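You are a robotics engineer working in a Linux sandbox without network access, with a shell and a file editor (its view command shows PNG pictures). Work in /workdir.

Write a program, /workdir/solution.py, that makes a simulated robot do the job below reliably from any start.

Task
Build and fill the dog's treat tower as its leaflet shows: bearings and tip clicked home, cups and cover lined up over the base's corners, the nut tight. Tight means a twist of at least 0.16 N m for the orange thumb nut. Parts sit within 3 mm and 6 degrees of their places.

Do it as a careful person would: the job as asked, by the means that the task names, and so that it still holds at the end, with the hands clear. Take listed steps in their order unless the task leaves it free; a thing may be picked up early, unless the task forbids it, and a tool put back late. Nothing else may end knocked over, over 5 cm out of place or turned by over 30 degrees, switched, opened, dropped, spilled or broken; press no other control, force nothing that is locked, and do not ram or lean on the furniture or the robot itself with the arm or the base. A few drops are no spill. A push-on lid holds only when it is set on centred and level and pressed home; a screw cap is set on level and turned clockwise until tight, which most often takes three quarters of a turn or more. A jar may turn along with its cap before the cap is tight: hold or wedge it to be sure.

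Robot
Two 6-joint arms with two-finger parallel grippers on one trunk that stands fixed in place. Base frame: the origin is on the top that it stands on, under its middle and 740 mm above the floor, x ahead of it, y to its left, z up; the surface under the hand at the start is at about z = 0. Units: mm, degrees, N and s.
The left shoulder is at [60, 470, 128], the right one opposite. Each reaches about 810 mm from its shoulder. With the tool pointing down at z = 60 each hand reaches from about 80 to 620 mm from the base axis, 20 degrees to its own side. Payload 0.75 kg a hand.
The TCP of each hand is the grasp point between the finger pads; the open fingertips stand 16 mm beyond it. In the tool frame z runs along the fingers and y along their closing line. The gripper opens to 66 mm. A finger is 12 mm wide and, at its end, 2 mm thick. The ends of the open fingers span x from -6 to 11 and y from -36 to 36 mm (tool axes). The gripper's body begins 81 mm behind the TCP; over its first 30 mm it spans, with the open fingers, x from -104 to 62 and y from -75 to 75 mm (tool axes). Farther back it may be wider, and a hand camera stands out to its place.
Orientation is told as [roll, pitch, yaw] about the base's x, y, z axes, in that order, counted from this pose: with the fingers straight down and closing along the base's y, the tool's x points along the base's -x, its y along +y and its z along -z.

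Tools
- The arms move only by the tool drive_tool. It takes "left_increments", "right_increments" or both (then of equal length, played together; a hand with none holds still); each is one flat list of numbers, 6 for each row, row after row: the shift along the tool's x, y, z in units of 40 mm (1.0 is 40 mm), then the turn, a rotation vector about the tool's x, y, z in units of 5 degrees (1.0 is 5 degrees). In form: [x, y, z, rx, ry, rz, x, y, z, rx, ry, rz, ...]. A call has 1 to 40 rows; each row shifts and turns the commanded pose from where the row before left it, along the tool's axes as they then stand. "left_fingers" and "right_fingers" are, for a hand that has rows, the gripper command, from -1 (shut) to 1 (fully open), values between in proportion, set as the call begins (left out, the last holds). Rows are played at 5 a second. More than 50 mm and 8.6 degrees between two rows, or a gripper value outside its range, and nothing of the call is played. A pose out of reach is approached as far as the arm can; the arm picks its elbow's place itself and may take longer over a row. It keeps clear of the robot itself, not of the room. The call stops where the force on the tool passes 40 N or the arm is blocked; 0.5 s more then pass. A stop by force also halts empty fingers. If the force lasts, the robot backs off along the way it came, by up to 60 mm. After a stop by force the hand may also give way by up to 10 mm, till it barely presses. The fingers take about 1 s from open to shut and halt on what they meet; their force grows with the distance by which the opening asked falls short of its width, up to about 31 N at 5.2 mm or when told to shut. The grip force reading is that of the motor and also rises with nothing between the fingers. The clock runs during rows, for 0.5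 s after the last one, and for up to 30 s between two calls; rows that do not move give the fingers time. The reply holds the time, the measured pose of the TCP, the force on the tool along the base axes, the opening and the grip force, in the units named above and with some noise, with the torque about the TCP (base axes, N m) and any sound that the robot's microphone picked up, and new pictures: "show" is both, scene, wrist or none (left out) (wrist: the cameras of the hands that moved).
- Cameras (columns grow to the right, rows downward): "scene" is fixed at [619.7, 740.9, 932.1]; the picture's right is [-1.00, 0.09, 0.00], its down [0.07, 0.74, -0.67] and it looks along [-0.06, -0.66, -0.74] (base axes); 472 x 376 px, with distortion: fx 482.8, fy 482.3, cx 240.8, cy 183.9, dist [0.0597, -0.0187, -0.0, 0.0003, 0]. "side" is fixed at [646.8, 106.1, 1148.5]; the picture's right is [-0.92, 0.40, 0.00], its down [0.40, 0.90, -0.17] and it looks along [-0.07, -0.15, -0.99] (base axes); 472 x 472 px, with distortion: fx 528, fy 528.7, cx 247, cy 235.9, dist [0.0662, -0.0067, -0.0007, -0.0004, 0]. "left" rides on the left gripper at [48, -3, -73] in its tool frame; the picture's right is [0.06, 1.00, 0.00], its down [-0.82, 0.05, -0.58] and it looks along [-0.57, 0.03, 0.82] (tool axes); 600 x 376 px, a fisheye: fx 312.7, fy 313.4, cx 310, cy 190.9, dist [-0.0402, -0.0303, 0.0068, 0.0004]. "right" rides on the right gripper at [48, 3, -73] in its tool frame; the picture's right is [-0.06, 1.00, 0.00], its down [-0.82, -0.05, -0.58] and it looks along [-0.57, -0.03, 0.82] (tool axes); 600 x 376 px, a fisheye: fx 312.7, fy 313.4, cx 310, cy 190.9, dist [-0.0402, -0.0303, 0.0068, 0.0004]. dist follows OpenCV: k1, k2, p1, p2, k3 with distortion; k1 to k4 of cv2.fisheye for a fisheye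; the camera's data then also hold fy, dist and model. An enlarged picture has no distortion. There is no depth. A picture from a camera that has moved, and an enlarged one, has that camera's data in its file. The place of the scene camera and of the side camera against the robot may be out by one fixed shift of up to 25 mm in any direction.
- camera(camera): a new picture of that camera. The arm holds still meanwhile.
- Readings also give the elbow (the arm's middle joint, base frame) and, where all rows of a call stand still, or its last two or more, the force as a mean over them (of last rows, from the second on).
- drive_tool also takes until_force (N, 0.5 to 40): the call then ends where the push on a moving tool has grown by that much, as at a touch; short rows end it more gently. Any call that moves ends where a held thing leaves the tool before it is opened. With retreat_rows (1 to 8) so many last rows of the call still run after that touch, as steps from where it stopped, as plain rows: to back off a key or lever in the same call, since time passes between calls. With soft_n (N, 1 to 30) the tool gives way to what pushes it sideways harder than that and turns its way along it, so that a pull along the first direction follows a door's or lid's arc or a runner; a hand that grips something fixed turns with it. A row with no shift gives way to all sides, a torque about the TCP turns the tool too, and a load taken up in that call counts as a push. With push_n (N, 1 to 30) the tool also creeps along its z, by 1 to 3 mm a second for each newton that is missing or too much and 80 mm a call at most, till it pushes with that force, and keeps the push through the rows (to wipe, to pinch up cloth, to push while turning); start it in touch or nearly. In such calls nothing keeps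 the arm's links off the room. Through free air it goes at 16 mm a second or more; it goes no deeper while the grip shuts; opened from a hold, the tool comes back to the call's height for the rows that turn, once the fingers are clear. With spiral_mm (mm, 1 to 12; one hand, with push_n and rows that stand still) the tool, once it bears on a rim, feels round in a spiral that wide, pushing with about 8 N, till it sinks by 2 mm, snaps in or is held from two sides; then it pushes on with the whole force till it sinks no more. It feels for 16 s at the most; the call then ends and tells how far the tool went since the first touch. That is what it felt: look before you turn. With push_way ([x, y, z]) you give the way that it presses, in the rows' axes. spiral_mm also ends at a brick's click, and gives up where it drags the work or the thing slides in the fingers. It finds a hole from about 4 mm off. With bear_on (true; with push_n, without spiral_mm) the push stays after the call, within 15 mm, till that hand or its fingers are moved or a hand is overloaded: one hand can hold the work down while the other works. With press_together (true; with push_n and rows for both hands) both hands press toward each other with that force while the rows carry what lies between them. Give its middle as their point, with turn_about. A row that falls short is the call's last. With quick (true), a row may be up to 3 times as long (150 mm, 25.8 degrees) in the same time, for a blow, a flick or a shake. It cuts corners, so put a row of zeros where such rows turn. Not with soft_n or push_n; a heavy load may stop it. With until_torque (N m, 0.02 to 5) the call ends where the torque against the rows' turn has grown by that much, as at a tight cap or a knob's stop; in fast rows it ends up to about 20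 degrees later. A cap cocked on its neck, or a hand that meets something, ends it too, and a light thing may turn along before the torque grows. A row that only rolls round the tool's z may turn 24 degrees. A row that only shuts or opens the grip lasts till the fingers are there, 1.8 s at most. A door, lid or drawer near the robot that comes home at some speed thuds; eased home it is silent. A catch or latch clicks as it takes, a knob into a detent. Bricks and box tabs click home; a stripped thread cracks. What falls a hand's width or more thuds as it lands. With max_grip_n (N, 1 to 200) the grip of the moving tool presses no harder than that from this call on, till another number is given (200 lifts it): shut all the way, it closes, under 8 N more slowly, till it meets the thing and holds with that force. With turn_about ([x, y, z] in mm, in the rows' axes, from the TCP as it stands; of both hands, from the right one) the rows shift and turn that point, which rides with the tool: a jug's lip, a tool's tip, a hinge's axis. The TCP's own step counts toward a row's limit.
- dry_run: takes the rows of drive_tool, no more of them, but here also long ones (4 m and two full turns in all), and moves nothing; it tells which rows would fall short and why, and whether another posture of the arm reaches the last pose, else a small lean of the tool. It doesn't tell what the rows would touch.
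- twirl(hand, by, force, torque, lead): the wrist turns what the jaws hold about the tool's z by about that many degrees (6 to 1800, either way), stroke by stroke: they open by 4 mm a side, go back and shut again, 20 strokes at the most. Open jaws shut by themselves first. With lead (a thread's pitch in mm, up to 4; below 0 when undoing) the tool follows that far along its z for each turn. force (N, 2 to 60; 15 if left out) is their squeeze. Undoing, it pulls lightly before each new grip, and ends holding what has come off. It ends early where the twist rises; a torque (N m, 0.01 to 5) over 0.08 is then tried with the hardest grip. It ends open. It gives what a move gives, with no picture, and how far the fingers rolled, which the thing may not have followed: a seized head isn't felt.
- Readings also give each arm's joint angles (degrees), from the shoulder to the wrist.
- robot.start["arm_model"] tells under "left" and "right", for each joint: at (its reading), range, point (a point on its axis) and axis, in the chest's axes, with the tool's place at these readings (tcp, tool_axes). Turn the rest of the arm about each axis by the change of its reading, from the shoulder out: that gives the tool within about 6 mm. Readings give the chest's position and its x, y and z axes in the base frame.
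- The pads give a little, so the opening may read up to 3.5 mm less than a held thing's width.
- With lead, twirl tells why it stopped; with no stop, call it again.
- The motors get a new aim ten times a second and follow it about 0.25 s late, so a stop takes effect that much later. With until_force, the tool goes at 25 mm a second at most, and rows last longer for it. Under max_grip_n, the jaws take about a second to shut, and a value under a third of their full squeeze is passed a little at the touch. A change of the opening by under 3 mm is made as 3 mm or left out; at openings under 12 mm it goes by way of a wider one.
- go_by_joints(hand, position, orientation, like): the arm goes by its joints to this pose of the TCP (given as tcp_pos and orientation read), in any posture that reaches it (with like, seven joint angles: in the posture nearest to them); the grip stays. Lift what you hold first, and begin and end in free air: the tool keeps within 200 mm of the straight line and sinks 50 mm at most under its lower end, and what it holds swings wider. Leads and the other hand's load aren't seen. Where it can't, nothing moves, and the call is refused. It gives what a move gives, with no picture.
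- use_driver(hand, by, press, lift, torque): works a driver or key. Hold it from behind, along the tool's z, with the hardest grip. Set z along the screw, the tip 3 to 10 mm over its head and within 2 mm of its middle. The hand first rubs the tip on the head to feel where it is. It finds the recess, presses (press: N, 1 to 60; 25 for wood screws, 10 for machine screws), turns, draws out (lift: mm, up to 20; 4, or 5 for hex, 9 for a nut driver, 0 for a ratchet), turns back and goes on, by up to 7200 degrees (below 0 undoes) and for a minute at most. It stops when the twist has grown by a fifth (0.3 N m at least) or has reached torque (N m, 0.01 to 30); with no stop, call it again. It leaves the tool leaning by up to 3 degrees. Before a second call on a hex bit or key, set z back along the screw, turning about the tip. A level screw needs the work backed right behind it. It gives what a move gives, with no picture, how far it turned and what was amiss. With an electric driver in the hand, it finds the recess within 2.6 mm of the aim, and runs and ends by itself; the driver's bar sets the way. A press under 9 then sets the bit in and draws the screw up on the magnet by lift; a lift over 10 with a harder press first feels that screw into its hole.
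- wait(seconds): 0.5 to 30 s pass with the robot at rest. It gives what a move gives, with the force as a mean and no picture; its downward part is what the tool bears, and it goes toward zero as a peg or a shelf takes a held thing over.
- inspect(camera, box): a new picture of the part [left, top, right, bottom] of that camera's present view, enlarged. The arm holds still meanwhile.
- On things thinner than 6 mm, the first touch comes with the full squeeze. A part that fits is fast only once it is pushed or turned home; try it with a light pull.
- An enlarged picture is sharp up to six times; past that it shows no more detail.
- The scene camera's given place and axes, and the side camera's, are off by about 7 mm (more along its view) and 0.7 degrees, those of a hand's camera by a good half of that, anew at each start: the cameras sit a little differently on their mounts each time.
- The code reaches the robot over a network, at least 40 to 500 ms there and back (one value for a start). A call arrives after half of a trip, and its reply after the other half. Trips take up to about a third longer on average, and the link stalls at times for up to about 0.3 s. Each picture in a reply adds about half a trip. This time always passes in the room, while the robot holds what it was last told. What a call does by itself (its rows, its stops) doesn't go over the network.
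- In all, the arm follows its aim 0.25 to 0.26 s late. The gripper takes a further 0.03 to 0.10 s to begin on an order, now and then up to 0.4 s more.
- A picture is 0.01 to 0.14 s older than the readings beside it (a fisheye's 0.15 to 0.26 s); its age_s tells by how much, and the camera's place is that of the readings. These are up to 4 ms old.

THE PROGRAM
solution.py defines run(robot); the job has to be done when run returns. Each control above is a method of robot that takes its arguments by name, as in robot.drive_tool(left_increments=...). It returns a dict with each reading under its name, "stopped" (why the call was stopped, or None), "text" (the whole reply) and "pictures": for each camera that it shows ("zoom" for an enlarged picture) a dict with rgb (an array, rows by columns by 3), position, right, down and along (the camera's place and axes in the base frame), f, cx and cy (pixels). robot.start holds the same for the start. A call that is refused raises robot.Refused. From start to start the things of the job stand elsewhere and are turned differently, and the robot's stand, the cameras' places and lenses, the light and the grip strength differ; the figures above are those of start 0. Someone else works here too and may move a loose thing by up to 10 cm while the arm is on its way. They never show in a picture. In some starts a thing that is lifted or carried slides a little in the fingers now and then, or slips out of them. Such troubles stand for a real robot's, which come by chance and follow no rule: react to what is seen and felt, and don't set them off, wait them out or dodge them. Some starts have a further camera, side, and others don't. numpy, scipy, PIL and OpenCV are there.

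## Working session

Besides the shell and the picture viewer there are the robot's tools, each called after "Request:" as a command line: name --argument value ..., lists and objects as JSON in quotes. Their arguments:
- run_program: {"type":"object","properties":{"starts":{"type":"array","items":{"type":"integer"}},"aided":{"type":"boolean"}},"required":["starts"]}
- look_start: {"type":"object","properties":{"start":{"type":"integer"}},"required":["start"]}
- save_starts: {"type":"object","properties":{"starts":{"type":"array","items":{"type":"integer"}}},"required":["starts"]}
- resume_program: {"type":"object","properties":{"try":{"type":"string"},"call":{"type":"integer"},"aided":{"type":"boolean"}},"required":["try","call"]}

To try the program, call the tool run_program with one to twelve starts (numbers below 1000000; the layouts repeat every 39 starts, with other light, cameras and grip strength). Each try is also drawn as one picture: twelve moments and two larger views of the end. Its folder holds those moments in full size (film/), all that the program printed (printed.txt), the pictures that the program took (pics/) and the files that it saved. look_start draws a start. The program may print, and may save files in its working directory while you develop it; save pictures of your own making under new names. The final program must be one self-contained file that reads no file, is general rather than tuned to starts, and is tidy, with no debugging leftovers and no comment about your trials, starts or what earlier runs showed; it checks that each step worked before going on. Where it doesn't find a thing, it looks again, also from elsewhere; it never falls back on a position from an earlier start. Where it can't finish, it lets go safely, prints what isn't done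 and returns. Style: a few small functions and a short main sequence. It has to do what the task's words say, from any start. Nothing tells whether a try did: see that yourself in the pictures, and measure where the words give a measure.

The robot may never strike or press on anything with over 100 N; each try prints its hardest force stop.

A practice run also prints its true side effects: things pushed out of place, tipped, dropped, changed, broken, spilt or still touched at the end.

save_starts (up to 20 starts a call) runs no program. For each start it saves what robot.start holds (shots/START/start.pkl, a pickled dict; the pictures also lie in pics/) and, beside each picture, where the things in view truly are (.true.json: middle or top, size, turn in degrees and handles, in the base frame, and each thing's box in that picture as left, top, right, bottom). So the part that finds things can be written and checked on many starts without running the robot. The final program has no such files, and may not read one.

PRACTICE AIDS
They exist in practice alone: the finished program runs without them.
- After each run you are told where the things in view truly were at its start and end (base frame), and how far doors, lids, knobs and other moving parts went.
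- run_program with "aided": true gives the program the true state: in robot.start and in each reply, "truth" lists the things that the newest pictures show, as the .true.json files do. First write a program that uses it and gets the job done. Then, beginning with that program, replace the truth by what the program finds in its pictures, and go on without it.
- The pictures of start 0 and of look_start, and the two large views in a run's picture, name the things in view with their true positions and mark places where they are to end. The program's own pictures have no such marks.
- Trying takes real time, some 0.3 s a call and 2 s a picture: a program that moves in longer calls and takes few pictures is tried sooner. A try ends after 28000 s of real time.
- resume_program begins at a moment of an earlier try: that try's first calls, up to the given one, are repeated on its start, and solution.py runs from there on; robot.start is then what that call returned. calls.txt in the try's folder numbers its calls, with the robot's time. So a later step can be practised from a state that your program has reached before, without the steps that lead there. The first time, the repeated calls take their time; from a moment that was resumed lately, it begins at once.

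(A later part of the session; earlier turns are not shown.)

View /workdir/runs/047_start2019/film.png

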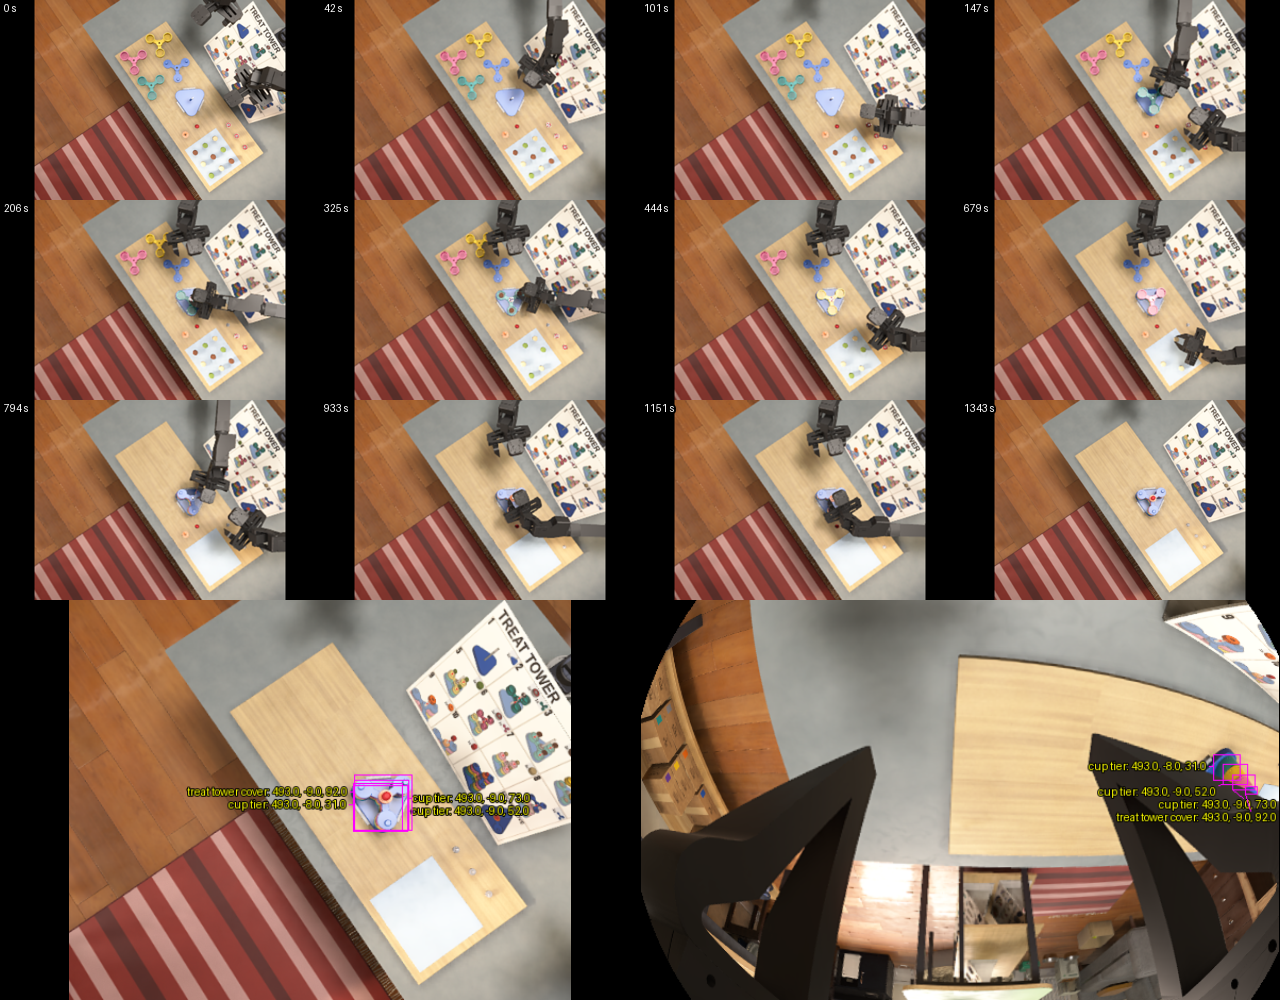

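```bash
cd /workdir && ls && cp -r src bak/src_10 && wc -l src/* && cat dev/final.py && df -h . | tail -1
```

```text
bak
dev
pics
runs
shots
solution.py
src
start0
   71 src/a_geo.py
  245 src/b_see.py
  116 src/c_parts.py
  228 src/d_arm.py
  135 src/e_bench.py
  484 src/f_work.py
   14 src/z_main.py
 1293 total
import glob,re
s=''.join(open(f).read() for f in sorted(glob.glob('/workdir/src/[a-z]_*.py')))
s=re.sub(r'(?m)^ *DEV\(.*\n','',s); assert 'DEV' not in s
compile(s,'s','exec'); open('/workdir/solution.py','w').write(s); print(len(s.splitlines()),'lines, longest',max(map(len,s.splitlines())))
/dev/vda        252G   35G   47G  43% /
```

```bash
cd /workdir && cat src/z_main.py && cat src/f_work.py
```

```text
def run(robot):
    bench, steps = Bench(robot), leaflet()
    try:
        while steps:
            _, step, *details = steps[0]
            step(bench, *details)
            steps.pop(0)
        print("the tower is built and filled")
    except (Trouble, Slipped, robot.Refused, np.linalg.LinAlgError) as trouble:
        print(f"stopped: {trouble}. Not done:", ", ".join(name for name, *_ in steps))
    finally:
        stand_clear(bench)


# ---------------------------------------------------------------- looking at the tower

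def watch(bench, arm):
    """Puts a free hand where its camera sees the tower from the side, between the open fingers."""
    goal = arm.facing(apply(bench.base.T, (0, 0, 65)), -25 * arm.side, 25, 300, 0.1)
    if norm(gap(arm.T, goal)[:3]) > 20:
        arm.travel(goal)
        arm.fingers(OPEN)


def on_rod(bench, arm, part, height):
    """Where to aim a part on the rod: lined up with the base, or if round, turned as suits the arm.

    The aim is a little short, since an arm that is held up at a shoulder of the rod gives way forward."""
    T, ahead = lifted(bench.base.T, height), turn("z", arm.heading_to(bench.base.middle))
    return frame(T[:3, 3] - 0.6 * ahead[:, 0], T[:3, :3] if part.kind in LOBED else ahead)


def height_of(bench, T):
    return T[2, 3] - bench.base.T[2, 3]


def twist_of(bench, part):
    return wrapped(yaw_of(part.T) - yaw_of(bench.base.T), 120)


def tower_views(bench):
    whole = np.vstack([outline_of(bench.tower, 10), apply(bench.base.T, (0, 0, ROD + 10))])
    for arm in bench.arms:
        arm.play([])
    return [bench.hand_view(arm, whole) for arm in bench.arms]


def measure(bench, views, part, doubt):
    """Fits a part at the tower, the tiers' turns and both hands' cameras to the pictures. Returns the part's score."""
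    sights = [(bench.picture(arm.name, arm.lens, outline_of([part], 10)), part.shape, part) for arm in bench.arms]
    for view in views:
        view.pose.doubt = (2, 2, 2, 0.3, 0.3, 0.3)
        sights += [(view, each.shape, each) for each in bench.tower if each is not part and each.kind in LOBED]
    for each in bench.tower[1:]:
        each.doubt = (0, 0, 0, 0, 0, 3 * (each.kind in LOBED))
    DEV('was', T=part.T)
    part.doubt = doubt + (5 * (part.kind in LOBED),)
    scores = fit(sights, (5, 4, 3, 2, 1.5, 1, 0.7, 0.7))
    DEV('align', sights=sights, scores=scores, part=part, bench=bench)
    part.doubt = FIXED
    return max(scores[:2])


def align(bench, arm, part):
    """Measures how the hand and the part in it stand to the tower. Tells whether it could."""
    views, part.T = tower_views(bench), arm.T @ arm.hold
    if measure(bench, views, part, (3, 3, 3, 3, 3)) < 0.3:
        slides = [frame((x, 0, z), turn("y", angle)) for x in (-5, 0, 5) for z in (-5, 0, 5) for angle in range(-24, 25, 4)]
        part.T = likeliest(views, part.shape, [arm.T @ frame(PINCH) @ slide @ frame(-PINCH) @ arm.hold for slide in slides])
        if measure(bench, views, part, (3, 3, 3, 3, 3)) < 0.22:
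            return False
    arm.errors[:2] += (apply(arm.lens.T @ inv(arm.mount), PINCH) - apply(arm.T, PINCH))[:2]
    arm.hold = inv(arm.T) @ part.T
    return True


def find_on_rod(bench, part):
    """Looks for the part on the rod, from its home up, and measures all tiers' turns. Tells whether it is there."""
    views = tower_views(bench)
    for each in [each for each in bench.tower[1:] if each.kind in LOBED and each is not part] + [part]:
        heights = np.arange(each.home, ROD + 2, 3) if each is part else [each.home]
        yaws = range(-60, 60, 4) if each.kind in LOBED else [0]
        frames = [bench.base.T @ frame((0, 0, height), turn("z", yaw)) for height in heights for yaw in yaws]
        each.T = likeliest(views, each.shape, frames)
    return measure(bench, views, part, (0.5, 0.5, 2, 1, 1)) > 0.25


def find_in_cup(bench, part, cup):
    """Tells whether the treat lies in this cup of the top tier."""
    part.T = lifted(cup, FLOOR)
    views = [bench.hand_view(arm, outline_of([part], 20)) for arm in bench.arms]
    spots = [view.project(apply(part.T, ring(6, 13)))[None] for view in views]
    scores = [(sample(view.likeness(part.kind), top) * view.holds(top)).mean() for view, top in zip(views, spots)]
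    DEV('cup', views=views, part=part, scores=np.array(scores))
    return max(scores) > 0.25


# ---------------------------------------------------------------- handling the parts

PINCH = np.array([10.0, 0.0, TIP])      # between the corners of the fingers that are lowest when they lean
LOW = 38.0                              # a height of a carried part's foot that clears the loose ones
MOST_LEAN = 52                          # beyond it the wrist straightens out and the camera comes down to the board
STROKE = (22, -48)                      # the left hand's swing about the nut; farther round it nears the leaflet
TIGHT = 0.25                            # the twist to bring on the nut, in N m, with a margin for the reading's noise
# for each kind: where the fingers' corners take it, its width there, the grip's force and the tool's lean
GRIPS = {"bearing": ((0, 0, 1), 22, 200, 40), "nut": ((0, 0, 3), 29, 200, 43), "tip": ((0, 0, 3), 17.9, 200, 40),
         "cover": ((-KNOB, 0, 6), 13.6, 200, 22), **dict.fromkeys(TIERS, ((-CUP, 0, 3), 41.9, 200, 30)),
         **dict.fromkeys(TREATS, ((0, 0, 9), 22.2, 4, 43))}
# how far below the rod's end a part is first aimed, and how far it has to get to be past the rod's shoulder
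DIPS = {"bearing": (7, 5.5), "nut": (7, 5.5), "tip": (7, 2.3), **dict.fromkeys(LOBED, (5, 3.5))}


def pinching(place, heading, lean):
    axes = hand_axes(heading, lean)
    return frame(place - axes @ PINCH, axes)


def grasp_of(arm, part, swing=0, more_lean=0):
    """The tool's frame for taking a part. A round one near the shoulder is taken from one side, to keep the wrist bent."""
    spot, _, _, lean = GRIPS[part.kind]
    if part.kind in LOBED:
        yaw = wrapped(yaw_of(part.T), 120)
        part.T, heading = part.T @ frame(axes=turn("z", yaw - yaw_of(part.T))), 38 - yaw / 2 + swing / 3
    else:
        swing += np.interp(norm((part.middle - arm.points[0])[:2]), (480, 620), (35, 0))
        part.T, heading = frame(part.T[:3, 3], turn("z", arm.heading_to(part.middle) - swing * arm.side)), 0
    return part.T @ pinching(spot, heading, lean + more_lean)


def clearance(bench, part, points):
    """How far some points stay from the rod and from all parts but this one."""
    solids = [apply(other.T, solid) for other in bench.tower + bench.loose if other is not part for solid in other.shape.solids]
    ways = np.vstack([ring(1, 0)[::2], UP]).T
    spread = points @ ways
    return min((spread - (solid @ ways).max(0)).max(1).min() for solid in solids + [apply(bench.base.T, drum(4, 0, ROD))])


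def free_grasp(bench, arm, part):
    """The grasp of a loose part, swung outward and leant as far as it takes to reach it and to leave the hand room."""
    def room(change):
        T = grasp_of(arm, part, *change)
        return min(6, clearance(bench, part, apply(T, hand_points(arm.width)))) if arm.reaches(lifted(T, 40)) else -np.inf

    return grasp_of(arm, part, *max(((swing, lean) for swing in range(0, 61, 10) for lean in (0, 5, 9)), key=room))


def sight(bench, arm, part):
    """Takes a close look at a loose part and puts it where the hand sees it. Tells whether it is there."""
    view = bench.hand_view(arm, outline_of([part], 15))
    seen = Part(part.kind, best_match(view, part.kind, part.T, 12, 10)[1])
    seen.doubt = (4, 4, 1, 0, 0, 5 * (part.kind in LOBED))
    score = fit([(view, seen.shape, seen)], (5, 3, 2, 1.5, 1, 0.7))[0]
    DEV('sight', view=view, part=seen, was=part.T, score=score)
    if score > 0.25:
        part.T = seen.T
    return score > 0.25


def grip(arm, part, goal):
    """Comes down on a part from just above it and takes hold. Tells whether that worked."""
    (spot, width, force, _), opening = GRIPS[part.kind], arm.width
    arm.move(lifted(goal, 15), goal, pace=6)
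    DEV('down', arm=arm, goal=goal)
    arm.span = arm.fingers(0, force, 7)
    if not 0.7 * width < arm.span < width + 2:
        DEV('missed', arm=arm, goal=goal)
        arm.fingers(opening)
        arm.move(lifted(goal, 40), pace=10)
        return False
    arm.hold = inv(arm.T) @ part.T
    arm.hold[1, 3] -= apply(arm.hold, spot)[1]
    return True


def pick(bench, arm, part):
    """Lifts a loose part. Tells whether it is in the hand."""
    arm.fingers(GRIPS[part.kind][1] + 14)
    arm.travel(lifted(free_grasp(bench, arm, part), 40))
    arm.reset()
    if not (sight(bench, arm, part) and grip(arm, part, free_grasp(bench, arm, part))):
        return False
    arm.source = part.T
    arm.move(lifted(arm.T, LOW - part.T[2, 3]), pace=8)
    return True


def overlean(arm, T):
    """By how many degrees the hand would have to lean too far to have the held part at T."""
    return max(0, np.degrees(np.arccos(-(T @ inv(arm.hold))[2, 2])) - MOST_LEAN)


def holding(arm, T):
    """The tool's frame that has the held part at T, though tilted if it has turned far in the fingers."""
    tilt = np.radians(overlean(arm, T)) * (T @ inv(arm.hold))[:3, 1]
    return nudged(T, np.r_[0, 0, 0, tilt]) @ inv(arm.hold)


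def carry(bench, arm, part, T):
    """Takes the held part low over the board to the tower's side, then up and across to T; high if the way isn't free."""
    gate = apply(bench.base.T, (85 + part.shape.radius) * turn("z", 110 if arm.side > 0 else -80)[:, 0])
    path = [holding(arm, frame(stop, T[:3, :3])) for stop in ((*gate[:2], LOW), (*gate[:2], T[2, 3]), T[:3, 3])]
    load = np.vstack([hand_points(arm.width), apply(arm.hold, np.vstack(part.shape.solids)[::6])])
    swept = [apply(nudged(arm.T, step), load) for step in np.linspace(0, gap(arm.T, path[0]), 10)]
    DEV('way', room=round(clearance(bench, part, np.vstack(swept)), 1))
    if clearance(bench, part, np.vstack(swept)) > 2:
        arm.move(*path, pace=25)
    else:
        arm.travel(path[-1])
    arm.reset()


def let_go(arm, spread=8):
    arm.hold = None
    arm.fingers(arm.width + spread, still=4)


def put_back(arm):
    """Sets the held part down where it was picked up."""
    arm.travel(holding(arm, lifted(arm.source, 20)))
    arm.move(holding(arm, arm.source), pace=4)
    let_go(arm)


def thread(bench, arm, part):
    """Brings the held part over the rod's end and starts it down the rod. Tells whether it went on."""
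    end, (dip, enough) = on_rod(bench, arm, part, ROD), DIPS[part.kind]
    carry(bench, arm, part, lifted(end, 10))
    align(bench, arm, part)
    for attempt in range(6):
        for height in (10, 4, -dip)[attempt == 0:]:
            arm.move(holding(arm, lifted(end, height)), pace=3)
        DEV('peck', arm=arm, goal=holding(arm, lifted(end, height)))
        if align(bench, arm, part) and height_of(bench, part.T) < ROD - enough:
            return True
        if overlean(arm, end) > 12:
            break
    put_back(arm)
    return False


def lower(bench, arm, part, height):
    """Slides the held part down the rod and lets it go. Where it binds, the hand eases back and measures again."""
    binds, goal = 0, None
    while goal != height and binds < 3:
        goal = max(height, height_of(bench, arm.T @ arm.hold) - 12)
        arm.move(holding(arm, on_rod(bench, arm, part, goal)), pace=4)
        if height_of(bench, arm.T @ arm.hold) > goal + 5:
            DEV('BIND', arm=arm, goal=holding(arm, on_rod(bench, arm, part, goal)))
            binds, goal = binds + 1, None
            arm.move(lifted(arm.T, 3), pace=2)
            align(bench, arm, part)


def set_down(bench, arm, part, height):
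    """Lowers a part that is on the rod, if the hand still has it, and lets it go."""
    with suppress(Slipped, Trouble):
        if arm.hold is not None:
            lower(bench, arm, part, height + 7)
            if part.kind in LOBED:
                align(bench, arm, part)
            lower(bench, arm, part, height)
    let_go(arm)


def withdraw(bench, arm):
    arm.move(lifted(arm.T, 12), pace=6)
    watch(bench, arm)


def bear_down(arm, T):
    """Pushes down ever harder, along the upright through T, till something snaps in."""
    for force in (10, 15, 20, 25, 30, 34):
        if arm.clicked or not arm.push(arm.solve(lifted(T, (arm.T - T)[2, 3]), arm.q), force, still=3):
            break
        DEV('push%d' % force, arm=arm, goal=T)
    arm.relax()


def press_home(bench, arm, part, width):
    """Presses a part on the rod with the fingers' corners, this far apart, till it has clicked home."""
    top = pinching(apply(bench.base.T, (0, 0, part.home + outline_of([Part(part.kind, np.eye(4))])[:, 2].max())),
                   arm.heading_to(bench.base.middle), 40)
    for _ in range(3):
        if not arm.clicked:
            arm.travel(lifted(top, 14))
            arm.fingers(width)
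            arm.move(lifted(top, -1), pace=3)
            bear_down(arm, top)
        withdraw(bench, arm)
        if find_on_rod(bench, part) and height_of(bench, part.T) < part.home + (2 if arm.clicked else 0.5):
            print(f"the {part.kind} {'has clicked' if arm.clicked else 'lies'} home at {height_of(bench, part.T):.1f} mm")
            return
        arm.clicked = False
    raise Trouble(f"the {part.kind} doesn't click home")


def line_up(bench, leeway=2):
    """Lays the tiers and the cover right down and over the base's corners. Tells whether any had to be moved."""
    arm, layers = bench.right, [part for part in bench.tower[1:] if part.kind in LOBED]
    for attempt in range(6):
        watch(bench, bench.left)
        watch(bench, arm)
        if not find_on_rod(bench, layers[-1]):
            raise Trouble(f"the {layers[-1].kind} part is not to be seen on the rod")
        wrong = [part for part in layers if abs(twist_of(bench, part)) > leeway or height_of(bench, part.T) > part.home + 2]
        DEV('yaws', yaws=np.array([twist_of(bench, part) for part in layers]), h=round(height_of(bench, layers[-1].T), 1))
        if not wrong:
            return attempt > 0
        part = wrong[0]
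        arm.fingers(OPEN if part.kind in TIERS else 30)
        arm.travel(lifted(grasp_of(arm, part), 40))
        arm.reset()
        with suppress(Slipped):
            if grip(arm, part, grasp_of(arm, part)):
                lower(bench, arm, part, part.home)
        let_go(arm)
        withdraw(bench, arm)
    raise Trouble("the cups can't be lined up")


def swing_round(bench, arm, height, start, end):
    """Swings the hand about the rod with the fingers at the nut. Returns the twist on it, in N m."""
    place, heading = apply(bench.base.T, (0, 0, height + 3)), arm.heading_to(bench.base.middle)
    swings = np.linspace(start, end, int(abs(end - start) / 8) + 2)[1:]
    arm.move(*(pinching(place, heading + swing, 43) for swing in swings), pace=36, still=3)
    return arm.reply[arm.name + "_torque"][2]


def tighten(bench, arm, nut):
    """Runs the nut down, stroke by stroke, with a grip that slips before the thread could strip. Returns its twist."""
    arm.fingers(44)
    arm.travel(pinching(apply(nut.T, (0, 0, 3)), arm.heading_to(nut.middle), 43))
    (first, last), idle, near_seat, swing = STROKE, [], 0, 0
    for stroke in range(60):
        if stroke % 4 == 0 and not find_on_rod(bench, nut):
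            break
        height = max(nut.home, height_of(bench, nut.T) - 0.24 * (stroke % 4))
        near_seat += height < nut.home + 1
        swing_round(bench, arm, height, swing, first)
        arm.reset()
        arm.fingers(0, 26 if near_seat < 10 else 200, 6)
        swing, step = first, 10 if near_seat else first - last
        while swing > last:
            twist, swing = swing_round(bench, arm, height, swing, swing - step), swing - step
            DEV('twist', h=height, swing=swing, twist=twist, arm=arm)
            friction = np.median(idle or [0.1])
            if near_seat and twist > friction + TIGHT:
                let_go(arm, 14)
                withdraw(bench, arm)
                return twist - friction
        idle += [twist] * (not near_seat)
        arm.fingers(44)
    raise Trouble("the nut doesn't come tight")


def settle(arm, goal):
    """Comes down on the goal over again, till the fingers come to rest close to it."""
    target = goal
    for leeway in np.linspace(0.6, 1.5, 7):
        arm.move(lifted(target, 8), target, pace=3)
        miss = apply(arm.T, PINCH) - apply(goal, PINCH)
        DEV('settle', arm=arm, goal=goal)
        if norm(miss * (1, 1, 0.4)) < leeway:
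            return
        target = nudged(target, np.r_[-0.3 * np.clip(miss, -2, 2), 0, 0, 0])


def drop_in(bench, arm, part, cup):
    """Lowers the held treat into a cup, as far as the fingers allow, and lets it go. Tells whether it lies there.

    Behind the rod the fingers come down astride it, and low down the hand leans more to keep its palm off the rod's end."""
    place = apply(cup, (0, 0, RIM - 2.5))
    heading, lean, height = arm.heading_to(place), GRIPS[part.kind][3], place[2] + 7
    if abs(wrapped(yaw_of(cup) - heading)) < 45:
        heading, lean, height = yaw_of(cup), 54 if place[2] < BOARD + ROD - 70 else lean, BOARD + ROD + 10
    carry(bench, arm, part, frame((*place[:2], height), turn("z", heading)))
    align(bench, arm, part)
    goal = pinching(place, heading, lean)
    goal[:2, 3] += (place - apply(goal @ arm.hold, part.shape.middle))[:2]
    settle(arm, goal)
    DEV('release', arm=arm, goal=goal)
    let_go(arm, 4)
    arm.move(arm.raised(arm.T), pace=20)
    return find_in_cup(bench, part, cup)


# ---------------------------------------------------------------- the leaflet's steps

def relocate(bench, arm, part):
    """Looks for a part round where it was last known, then all over the board."""
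    bench.loose.remove(part)
    view = bench.look(arm, (*part.middle[:2], BOARD), 0, 8, 250)
    DEV('pic', view=view)
    found = bench.spot(arm, [view], [part.kind]) or bench.search(arm, [part.kind])
    if not found:
        raise Trouble(f"the {part.kind} part is not to be found")
    DEV('found', at=found[0].T[:3, 3], score=found[0].score)
    bench.loose += found


def deliver(bench, arm, kind, home, bring, arrived):
    """Fetches a part of this kind to the tower, over again if it is missed or slips. Returns the part."""
    for _ in range(6):
        parts = [part for part in bench.loose if part.kind == kind] or bench.search(arm, [kind])
        if not parts:
            break
        part = min(parts, key=lambda part: norm(part.middle - bench.base.middle))
        bench.loose += [part] * (part not in bench.loose)
        part.home, arm.clicked = home, False
        watch(bench, arm.other)
        try:
            done = pick(bench, arm, part) and bring(part)
        except Slipped as slip:
            DEV('SLIP', kind=kind, at=slip.args[0][:3, 3] - bench.base.T[:3, 3])
            watch(bench, arm)
            done = arrived(part)
            part.T = part.T if done else slip.args[0]
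        if done:
            bench.loose.remove(part)
            return part
        relocate(bench, arm, part)
    raise Trouble(f"the {kind} part can't be brought to the tower")


def mount(bench, arm, kind, home):
    part = deliver(bench, arm, kind, home, lambda part: thread(bench, arm, part), lambda part: find_on_rod(bench, part))
    bench.tower.append(part)
    return part


def add_layer(bench, kind, home):
    set_down(bench, bench.right, mount(bench, bench.right, kind, home), home - 1)
    withdraw(bench, bench.right)
    line_up(bench)


def add_bearing(bench, home):
    bearing = mount(bench, bench.left, "bearing", home)
    set_down(bench, bench.left, bearing, home + 4)
    press_home(bench, bench.left, bearing, 14)


def fill_cup(bench, kind, tier, corner):
    def cup():
        return tier.T @ frame(axes=turn("z", corner)) @ frame((CUP, 0, 0))

    deliver(bench, bench.left, kind, None, lambda part: drop_in(bench, bench.left, part, cup()),
            lambda part: find_in_cup(bench, part, cup()))


def add_treats(bench, kind):
    tier = [part for part in bench.tower if part.kind in TIERS][-1]
    for corner in (-60, 60, 180):
        fill_cup(bench, kind, tier, corner)
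    line_up(bench)


def add_nut(bench):
    nut = mount(bench, bench.left, "nut", NUT)
    set_down(bench, bench.left, nut, NUT + 9)
    twist = tighten(bench, bench.left, nut)
    if line_up(bench, 3):
        twist = tighten(bench, bench.left, nut)
    print(f"the nut holds a twist of {twist:.2f} N m")


def add_tip(bench):
    arm = bench.left
    tip = mount(bench, arm, "tip", CAP)
    with suppress(Slipped):
        if arm.hold is not None:
            bear_down(arm, holding(arm, on_rod(bench, arm, tip, CAP)))
    let_go(arm)
    press_home(bench, arm, tip, 0)
    line_up(bench, 4.5)


def leaflet():
    """The steps in the leaflet's order, each with its name."""
    steps = [("finding the parts", Bench.survey)]
    for level, (tier, treat) in enumerate(zip(TIERS, TREATS)):
        home = BASE_TOP + level * TIER_PITCH
        steps += [(f"{tier} tier", add_layer, tier, home), (f"{tier} tier's bearing", add_bearing, home + SEAT),
                  (f"{treat} treats", add_treats, treat)]
    return steps + [("cover", add_layer, "cover", COVER), ("nut", add_nut), ("tip", add_tip)]


def stand_clear(bench):
    """Puts down whatever is still held and takes both hands away."""
    for arm in bench.arms:
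        with suppress(Trouble, Slipped, bench.robot.Refused):
            if arm.hold is not None:
                put_back(arm)
        with suppress(Trouble, bench.robot.Refused):
            let_go(arm)
            arm.park()
```

```bash
cd /workdir && python3 dev/final.py && sed -n 1,440p solution.py
```

```text
1275 lines, longest 130
"""Builds and fills the dog's treat tower.

The parts are found by fitting their shapes to the cameras' pictures, which also tells each arm's errors. The right hand
stacks the tiers and the cover; the left brings the bearings, the treats, the nut and the tip. The free hand watches.
"""
from contextlib import suppress

import cv2
import numpy as np
from scipy.optimize import least_squares
from scipy.spatial.transform import Rotation

UP = np.array([0.0, 0.0, 1.0])


class Trouble(Exception):
    """A step that can't be finished."""


class Slipped(Exception):
    """The fingers have lost what they held."""


# ---------------------------------------------------------------- frames

def frame(place=(0, 0, 0), axes=None):
    T = np.eye(4)
    T[:3, 3] = place
    if axes is not None:
        T[:3, :3] = axes
    return T


def turn(order, *degrees):
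    return Rotation.from_euler(order, degrees if len(degrees) > 1 else degrees[0], degrees=True).as_matrix()


def squared(axes):
    """The nearest true rotation to three rounded axes."""
    u, _, v = np.linalg.svd(np.array(axes, float).T)
    return u @ v


def apply(T, points):
    return np.asarray(points, float) @ T[:3, :3].T + T[:3, 3]


def nudged(T, step):
    """T shifted by step[:3] and turned about its own origin by the rotation vector step[3:]."""
    return frame(T[:3, 3] + step[:3], cv2.Rodrigues(np.array(step[3:], float))[0] @ T[:3, :3])


def lifted(T, height):
    return frame(T[:3, 3] + height * UP, T[:3, :3])


def gap(A, B):
    """The step that nudges A onto B."""
    return np.r_[B[:3, 3] - A[:3, 3], Rotation.from_matrix(B[:3, :3] @ A[:3, :3].T).as_rotvec()]


def yaw_of(T):
    return np.degrees(np.arctan2(T[1, 0] - T[0, 1], T[0, 0] + T[1, 1]))


def wrapped(angle, period=360):
    return (angle + period / 2) % period - period / 2


inv = np.linalg.inv
norm = np.linalg.norm


# ---------------------------------------------------------------- pictures

FIXED = (0, 0, 0, 0, 0, 0)


class Pose:
    """An estimated frame with the doubt (mm and degrees, about the base's axes) that a fit may spend on it.

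    sway tells how it moves with the 30 errors of the two arms, for a pose that rides on one."""

    def __init__(self, T, doubt=FIXED, sway=np.zeros((6, 30))):
        self.T, self.doubt, self.sway = T, doubt, sway


def camera_frame(picture):
    return frame(picture["position"], squared([picture["right"], picture["down"], picture["along"]]))


class View:
    """A picture with the pose of its camera."""

    def __init__(self, picture, pose):
        self.picture, self.pose = picture, pose
        self.focal = np.array([picture["f"], picture.get("fy", picture["f"])])
        self.centre = np.array([picture["cx"], picture["cy"]])
        self.model, self.dist = picture.get("model"), picture.get("dist")
        self.rgb = cv2.GaussianBlur(picture["rgb"].astype(np.float32), (0, 0), 0.8)
        self.size = np.array(self.rgb.shape[1::-1])
        self.maps = {}

    @property
    def T(self):
        return self.pose.T

    def project(self, points):
        d = apply(inv(self.T), points)
        if self.model == "fisheye":
            r = np.maximum(norm(d[..., :2], axis=-1, keepdims=True), 1e-9)
            angle = np.minimum(np.arctan2(r, d[..., 2:]), 1.35)
            flat = d[..., :2] / r * angle * np.polyval([*self.dist[::-1], 1], angle ** 2)
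        else:
            flat = d[..., :2] / np.maximum(d[..., 2:], 1.0)
            if self.model:
                flat = flat * np.polyval([self.dist[1], self.dist[0], 1], np.minimum((flat ** 2).sum(-1), 1))[..., None]
        return flat * self.focal + self.centre

    def scale(self, point):
        """Pixels to the millimetre at a point."""
        return self.focal[0] / norm(point - self.T[:3, 3])

    def holds(self, pixels, margin=2):
        return ((pixels >= margin) & (pixels < self.size - 1 - margin)).all(-1)

    def likeness(self, colour):
        """How much each pixel looks like a colour, 0 to 1."""
        if colour not in self.maps:
            self.maps[colour] = likeness(self.rgb, colour)
        return self.maps[colour]


# hue and its leeway (degrees), then the saturation and the brightness as (none, full, full, none)
COLOURS = {
    "teal": (168, 28, (0.10, 0.22, 1, 2), (0, 0.05, 1, 2)),
    "yellow": (46, 12, (0.50, 0.66, 1, 2), (0.05, 0.15, 1, 2)),
    "pink": (344, 16, (0.12, 0.28, 0.8, 0.95), (0.05, 0.15, 1, 2)),
    "blue": (220, 22, (0.20, 0.36, 1, 2), (0.03, 0.1, 1, 2)),
    "red": (1, 11, (0.30, 0.48, 1, 2), (0.05, 0.15, 1, 2)),
    "orange": (22, 10, (0.25, 0.45, 1, 2), (0.15, 0.3, 1, 2)),
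    "liver": (19, 11, (0.22, 0.36, 0.85, 1), (0, 0.04, 0.7, 0.9)),
    "spinach": (80, 22, (0.20, 0.36, 1, 2), (0, 0.05, 1, 2)),
    "oat": (44, 18, (0.08, 0.18, 0.5, 0.65), (0.1, 0.25, 1, 2)),
    "finger": (0, 400, (-1, 0, 0.45, 0.6), (-1, 0, 0.25, 0.4)),
}


def likeness(rgb, colour):
    hue, leeway, saturation, brightness = COLOURS[colour]
    h, s, v = cv2.split(cv2.cvtColor(rgb / np.float32(255), cv2.COLOR_RGB2HSV))
    alike = np.clip(2.5 - 2 * np.abs(wrapped(h - hue)) / leeway, 0, 1)
    return (alike * np.interp(s, saturation, (0, 1, 1, 0)) * np.interp(v, brightness, (0, 1, 1, 0))).astype(np.float32)


def sample(image, pixels):
    pixels = pixels.astype(np.float32)
    return cv2.remap(image, pixels[..., 0], pixels[..., 1], cv2.INTER_LINEAR, borderMode=cv2.BORDER_REPLICATE)


# ---------------------------------------------------------------- shapes

def ring(radius, z, centre=(0, 0)):
    angles = np.linspace(0, 2 * np.pi, 48, endpoint=False)
    return np.c_[centre[0] + radius * np.cos(angles), centre[1] + radius * np.sin(angles), np.full(48, z)]


def drum(radius, low, high, bevel=0.0, centre=(0, 0)):
    levels = ((radius - bevel, low), (radius, low + bevel), (radius, high - bevel), (radius - bevel, high))
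    return np.vstack([ring(r, z, centre) for r, z in levels])


def block(xs, ys, zs):
    return np.array([(x, y, z) for x in xs for y in ys for z in zs], float)


def thrice(*point_sets):
    return [points @ turn("z", angle).T for points in point_sets for angle in (0, 120, 240)]


class Shape:
    """Convex solids of one colour, and creases: rings with +1 where it is lighter inside, -1 where outside."""

    def __init__(self, colour, solids, creases=(), hidden=None):
        self.colour, self.solids, self.creases, self.hidden = colour, solids, creases, hidden
        points = np.vstack(solids)
        self.middle = np.array([0, 0, (points[:, 2].min() + points[:, 2].max()) / 2])
        self.radius = norm(points - self.middle, axis=1).max()


def silhouette(view, shape, T, size=None, origin=0):
    mask = np.zeros((view.size if size is None else size)[::-1], np.uint8)
    for solid in shape.solids:
        pixels = np.clip(view.project(apply(T, solid)) - origin, -5000, 5000)
        cv2.fillConvexPoly(mask, cv2.convexHull(np.round(pixels * 16).astype(np.int32)), 1, shift=4)
    return mask


def edge_points(view, shape, T):
    """Points of the shape's edges as this view should show them: places, picture normals, kinds (0: outline)."""
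    spacing = max(4.0, shape.radius * view.scale(apply(T, shape.middle)) / 25)
    mask = silhouette(view, shape, T)
    loops = [(solid, 0) for solid in shape.solids] + list(shape.creases)
    places, normals, kinds = [np.zeros((0, 3))], [np.zeros((0, 2))], [np.zeros(0)]
    for points, kind in loops:
        pixels = view.project(apply(T, points))
        order = cv2.convexHull(pixels.astype(np.float32), returnPoints=False).ravel()
        order = np.r_[order, order[0]]
        sides = np.diff(pixels[order], axis=0)
        run = np.r_[0, np.cumsum(norm(sides, axis=1))]
        stations = np.arange(spacing / 2, min(run[-1], 4000), spacing)
        side = sides[np.searchsorted(run, stations) - 1]
        place = np.stack([np.interp(stations, run, points[order, axis]) for axis in range(3)], -1)
        normal = side[:, ::-1] * (1, -1) / norm(side, axis=1, keepdims=True)
        beyond = view.project(apply(T, place)) + 3 * normal
        keep = view.holds(beyond, 6)
        if shape.hidden:
            keep &= ~shape.hidden(place)
        if kind == 0:
            column, row = np.round(beyond[keep]).astype(int).T
            keep[keep] = mask[row, column] == 0
        places.append(place[keep])
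        normals.append(normal[keep])
        kinds.append(np.full(keep.sum(), kind))
    return np.vstack(places), np.vstack(normals), np.concatenate(kinds)


def seek_edges(view, colour, pixels, normals, kinds, reach):
    """For each edge point the offset (pixels) to the likeliest edge within reach, and its strength, 0 to 1."""
    stride = max(1.0, reach / 12)
    offsets = np.arange(-np.ceil(reach / stride) - 3, np.ceil(reach / stride) + 4) * stride
    spots = pixels[:, None] + offsets[:, None] * normals[:, None]
    along = 1.5 * normals[:, None, ::-1] * (1, -1)
    rgb = sum(sample(view.rgb, spots + k * along) for k in (-1, 0, 1)) / 3
    own, finger = sample(view.likeness(colour), spots), sample(view.likeness("finger"), spots)
    change = (rgb[:, 4:-2] - rgb[:, 2:-4]) / (rgb[:, 3:-3].mean(-1, keepdims=True) + 60)
    inner, outer = own[:, :-6], own[:, 6:]
    contrast = np.clip(1.5 * (inner - outer) + 0.15 * inner, 0, 1)
    outline = norm(change, axis=-1) * contrast * (1 - 0.9 * finger[:, 6:])
    crease = np.maximum(-kinds[:, None] * change.mean(-1), 0) * np.minimum(inner, outer)
    score = np.where(kinds[:, None] == 0, outline, crease) * view.holds(spots[:, 3:-3])
    offsets, rows = offsets[3:-3], np.arange(len(pixels))
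    best = np.argmax(score * np.exp(-(offsets / reach) ** 2), axis=1)
    inside = np.clip(best, 1, len(offsets) - 2)
    steep = np.where(kinds[:, None] == 0, norm(change, axis=-1), score)
    before, peak, after = (steep[rows, inside + k] for k in (-1, 0, 1))
    fraction = np.clip(0.5 * (after - before) / np.maximum(2 * peak - before - after, 1e-6), -1, 1)
    return offsets[best] + fraction * stride, np.clip(score[rows, best] / 0.06, 0, 1) * (best == inside)


def fit(sights, reaches=(4, 2.5, 1.5, 1, 0.7, 0.7)):
    """Moves all doubtful poses until the shapes' edges lie on the pictures' edges, sought within each reach (mm).

    A sight is (view, shape, pose). Returns for each the share of its edge points that found an edge."""
    poses = list({id(p): p for view, _, pose in sights for p in (view.pose, pose)}.values())
    starts = [pose.T for pose in poses]
    doubts = np.concatenate([np.r_[pose.doubt[:3], np.radians(pose.doubt[3:])] for pose in poses])
    doubts = np.c_[np.diag(doubts), np.vstack([pose.sway for pose in poses])]
    x = np.zeros(doubts.shape[1])
    for reach in reaches:
        terms = [edge_terms(sight, poses, reach) for sight in sights]
        miss, slopes, leeway, strength, trust = (np.concatenate(column) for column in zip(*terms))
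        slopes, step = slopes @ doubts, 0 * x
        for _ in range(8):
            weight = trust * strength / (1 + ((miss + slopes @ step) / leeway) ** 2) ** 2
            step = -np.linalg.solve(slopes.T * weight @ slopes + np.eye(len(x)), slopes.T * weight @ miss + x)
        x += step
        for pose, start, change in zip(poses, starts, (doubts @ x).reshape(-1, 6)):
            pose.T = nudged(start, change)
    found = np.split(strength * (np.abs(miss + slopes @ step) < 1.5 * leeway), np.cumsum([len(t[0]) for t in terms])[:-1])
    return [float(share.sum() / max(len(share), 8)) for share in found]


def edge_terms(sight, poses, reach):
    """For each edge point of a sight: its miss in pixels, how the poses change that, and how far to believe it."""
    view, shape, pose = sight
    points, normals, kinds = edge_points(view, shape, pose.T)
    points, scale = apply(pose.T, points), view.scale(apply(pose.T, shape.middle))
    pixels, span = view.project(points), max(2.5, reach * scale)
    offsets, strength = seek_edges(view, shape.colour, pixels, normals, kinds, span) if len(points) else (kinds, kinds)
    gradient = ((view.project(points + 0.1 * np.eye(3)[:, None]) - pixels) * normals).sum(-1).T / 0.1
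    slopes = np.zeros((len(points), len(poses), 6))
    for moved, sign in ((pose, 1), (view.pose, -1)):
        slopes[:, poses.index(moved)] += sign * np.c_[gradient, np.cross(points - moved.T[:3, 3], gradient)]
    trust = min(1, 40 / max(1, strength.sum())) / (0.5 + 0.15 * scale) ** 2
    return -offsets, slopes.reshape(-1, 6 * len(poses)), np.full(len(points), span / 3), strength, np.full(len(points), trust)


def likeliest(views, shape, frames):
    """That one of the frames at which the shape takes in the most of its colour, and little else but fingers."""
    scores = np.zeros(len(frames))
    for view in views:
        own = view.likeness(shape.colour)
        worth = (own - 0.3 * (1 - own) * (1 - view.likeness("finger"))) / view.scale(frames[0][:3, 3]) ** 2
        scores += [worth[silhouette(view, shape, T) > 0].sum() for T in frames]
    return frames[np.argmax(scores)]


def match(view, shape, T, reach):
    """Slides the shape's silhouette over its colour by up to reach mm. Returns the score and the shifted frame."""
    middle = apply(T, shape.middle)
    scale = view.scale(middle)
    corners = view.project(apply(T, np.vstack(shape.solids)))
    rim, slide = int(min(4 * scale, 20)) + 2, int(reach * scale) + 1
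    low, high = corners.min(0).astype(int) - rim, corners.max(0).astype(int) + rim
    if (high - low > 3 * view.size).any():
        return 0.0, T
    inside = silhouette(view, shape, T, high - low, low)
    around = cv2.dilate(inside, cv2.getStructuringElement(cv2.MORPH_ELLIPSE, (2 * rim - 1,) * 2)) - inside
    pattern = (inside / max(1, inside.sum()) - around / max(1, around.sum())).astype(np.float32)
    window = cv2.warpAffine(view.likeness(shape.colour), np.c_[np.eye(2), slide - low], tuple(map(int, high - low + 2 * slide)))
    _, score, _, best = cv2.minMaxLoc(cv2.matchTemplate(window, pattern, cv2.TM_CCORR))
    sight = middle - view.T[:3, 3]
    across = np.linalg.svd(sight[None])[2][1:]
    slopes = view.project(middle + across) - view.project(middle)
    return score, frame(T[:3, 3] + np.linalg.solve(slopes.T, np.array(best) - slide) @ across, T[:3, :3])


# ---------------------------------------------------------------- the parts, each from the middle of its foot

BOARD = 9.0                 # the board's top
CUP = 48.0                  # from the rod to a cup's middle
KNOB = 55.0                 # from the rod to a knob of the cover
ROD = 112.0                 # from the base's foot to the rod's end
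BASE_TOP, TIER_PITCH = 12.0, 21.0
SEAT, FLOOR, RIM = 14.0, 4.5, 20.0      # the heights in a tier of its bearing, and of its cups' floors and rims
COVER, NUT, CAP = 75.0, 86.0, 102.0     # the heights of the cover, the nut and the tip when they are home
TIERS, TREATS = ("teal", "yellow", "pink"), ("liver", "spinach", "oat")


def tier_shape(colour):
    solids = thrice(drum(20.95, 0, 20, 0.5, (-CUP, 0)), block((-30, -10), (-8, 8), (0, 11.7))) + [drum(14.2, 0, 17.6, 0.5)]
    return Shape(colour, solids, [(rim, -1) for rim in thrice(ring(17.8, 20, (-CUP, 0)))])


SHAPES = {
    "base": Shape("blue", [np.vstack(thrice(drum(25.85, 0, BASE_TOP, 0.8, (-47.65, 0))))],
                  hidden=lambda points: (points[:, 2] < 3) & (norm(points[:, :2], axis=1) < 64)),
    "cover": Shape("blue", thrice(drum(20.9, 0, 5.2, 0.5, (-CUP, 0)), drum(6.8, 2, 16.3, 1.5, (-KNOB, 0)),
                                  block((-30, -10), (-8.2, 8.2), (0, 4.6))) + [drum(14.2, 0, 10.5, 0.5)]),
    "bearing": Shape("red", [ring(9.43, 7)]),
    "nut": Shape("orange", [np.vstack([ring(14.9, 3.3), ring(14.9, 12.1), ring(14.57, 13.1)])],
                 [(ring(4, 13.1), -1), (ring(14.57, 13.1), 1)]),
    "tip": Shape("red", [np.vstack([drum(8.93, 0, 14.4, 0.3), ring(5.3, 18.7)])]),
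    **{colour: tier_shape(colour) for colour in TIERS},
    **{colour: Shape(colour, [drum(11.1, 0, 13, 0.8)]) for colour in TREATS},
}
LOBED = ("base", "cover") + TIERS
RESTS = {**dict.fromkeys(SHAPES, BOARD), **dict.fromkeys(TREATS, BOARD + 1.5), "bearing": BOARD + 6}   # mat, stands


def finger_shape(width):
    """The ends of both fingers, in the tool's frame."""
    return Shape("finger", [np.vstack([block((-1.25, 8.5), side * (width / 2 + np.array([0, 1.5])), [16]),
                                       block((-6.75, 15.55), side * (width / 2 + np.array([0, 13.2])), [-16])])
                            for side in (-1, 1)], hidden=lambda points: points[:, 2] < -14)


def hand_points(width):
    """Points all over the fingers and the gripper's body, in the tool's frame."""
    fingers = [block(np.linspace(-1.25 - 0.17 * back, 10 + 0.22 * back, 3),
                     side * (width / 2 + np.linspace(0, 1.5 + 0.365 * back, 3)), [16 - back])
               for back in range(0, 98, 6) for side in (-1, 1)]
    return np.vstack(fingers + [block(np.linspace(-104, 62, 10), np.linspace(-75, 75, 14), (-81, -111))])


class Part(Pose):
    def __init__(self, kind, T):
        super().__init__(T)
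        self.kind, self.shape, self.score = kind, SHAPES[kind], 0.0
        self.home = None                # its height on the rod when it is right down

    @property
    def middle(self):
        return apply(self.T, self.shape.middle)


# ---------------------------------------------------------------- finding them

GRID = np.stack(np.meshgrid(np.arange(200, 850, 2.0), np.arange(-550, 550, 2.0), indexing="ij"), -1)


def candidates(view, kind, area=((200, 850), (-550, 550)), known=()):
    """Parts of this kind that the view may show on the board, within ranges of x and y and apart from the known ones."""
    shape = SHAPES[kind]
    free = np.ones(view.size[::-1], np.float32)
    for part in known:
        free[cv2.dilate(silhouette(view, part.shape, part.T), np.ones((7, 7))) > 0] = 0
    pixels = view.project(np.dstack([GRID, np.full(GRID.shape[:2], RESTS[kind] + shape.middle[2])]))
    alike = (sample(view.likeness(shape.colour) * free, pixels) * view.holds(pixels)).astype(np.float32)
    blobs = cv2.GaussianBlur(alike, (0, 0), shape.radius / 4) - cv2.GaussianBlur(alike, (0, 0), shape.radius / 2)
    peaks = (blobs > 0.02) & (blobs == cv2.dilate(blobs, np.ones((int(shape.radius),) * 2)))
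    peaks &= ((GRID > np.min(area, axis=1)) & (GRID < np.max(area, axis=1))).all(-1)
    found = []
    for place in GRID[peaks][np.argsort(-blobs[peaks])][:8]:
        part = Part(kind, frame((*place, RESTS[kind])))
        part.score, part.T = best_match(view, kind, part.T, 0.7 * shape.radius, 60)
        if part.score > 0.15 and in_view(view, [part]):
            part.doubt = (3, 3, 0, 0, 0, 5) if kind in LOBED else (3, 3, 3, 0, 0, 0)
            part.score *= fit([(view, shape, part)], (3, 2, 1.5, 1))[0]
            part.doubt = FIXED
            found += [part] * all(norm(part.middle - other.middle) > 5 for other in found)
    return found


def best_match(view, kind, T, reach, swing):
    """The best score and frame for a part near T, at its height, and turned by up to swing degrees."""
    yaws = np.arange(-swing, swing + 1, 10) if kind in LOBED else [0]
    trials = (match(view, SHAPES[kind], T @ frame(axes=turn("z", yaw)), reach) for yaw in yaws)
    score, best = max(trials, key=lambda trial: trial[0])
    sight = apply(best, SHAPES[kind].middle) - view.T[:3, 3]
    return score, frame(best[:3, 3] + sight * (T[2, 3] - best[2, 3]) / sight[2], best[:3, :3])


def share_out(found, wanted):
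    """Takes the candidates that most views agree on, as many of each kind as are wanted and no two in one place."""
    def votes(part):
        return sum(other.score for other in found + [part] if other.kind == part.kind and norm(other.middle - part.middle) < 10)

    parts, wanted = [], list(wanted)
    for part in sorted(found, key=votes, reverse=True):
        apart = all(norm(part.middle - other.middle) > 0.6 * max(part.shape.radius, other.shape.radius, 25) for other in parts)
        if part.score > 0.15 and part.kind in wanted and apart:
            wanted.remove(part.kind)
            parts.append(part)
    return parts


def in_view(view, parts):
    """The sights that a view offers of these parts."""
    return [(view, part.shape, part) for part in parts if view.holds(view.project(part.middle), 5)
            and view.T[2, 3] - part.middle[2] > 0.25 * norm(view.T[:3, 3] - part.middle)]


# ---------------------------------------------------------------- arms

FINGERS_DOWN = np.diag([-1.0, 1.0, -1.0])
SIX = [0, 1, 3, 4, 5, 6]
TIP = 16.0                  # from the TCP to the fingers' ends
WRIST = 200.0               # from the wrist to the TCP
```

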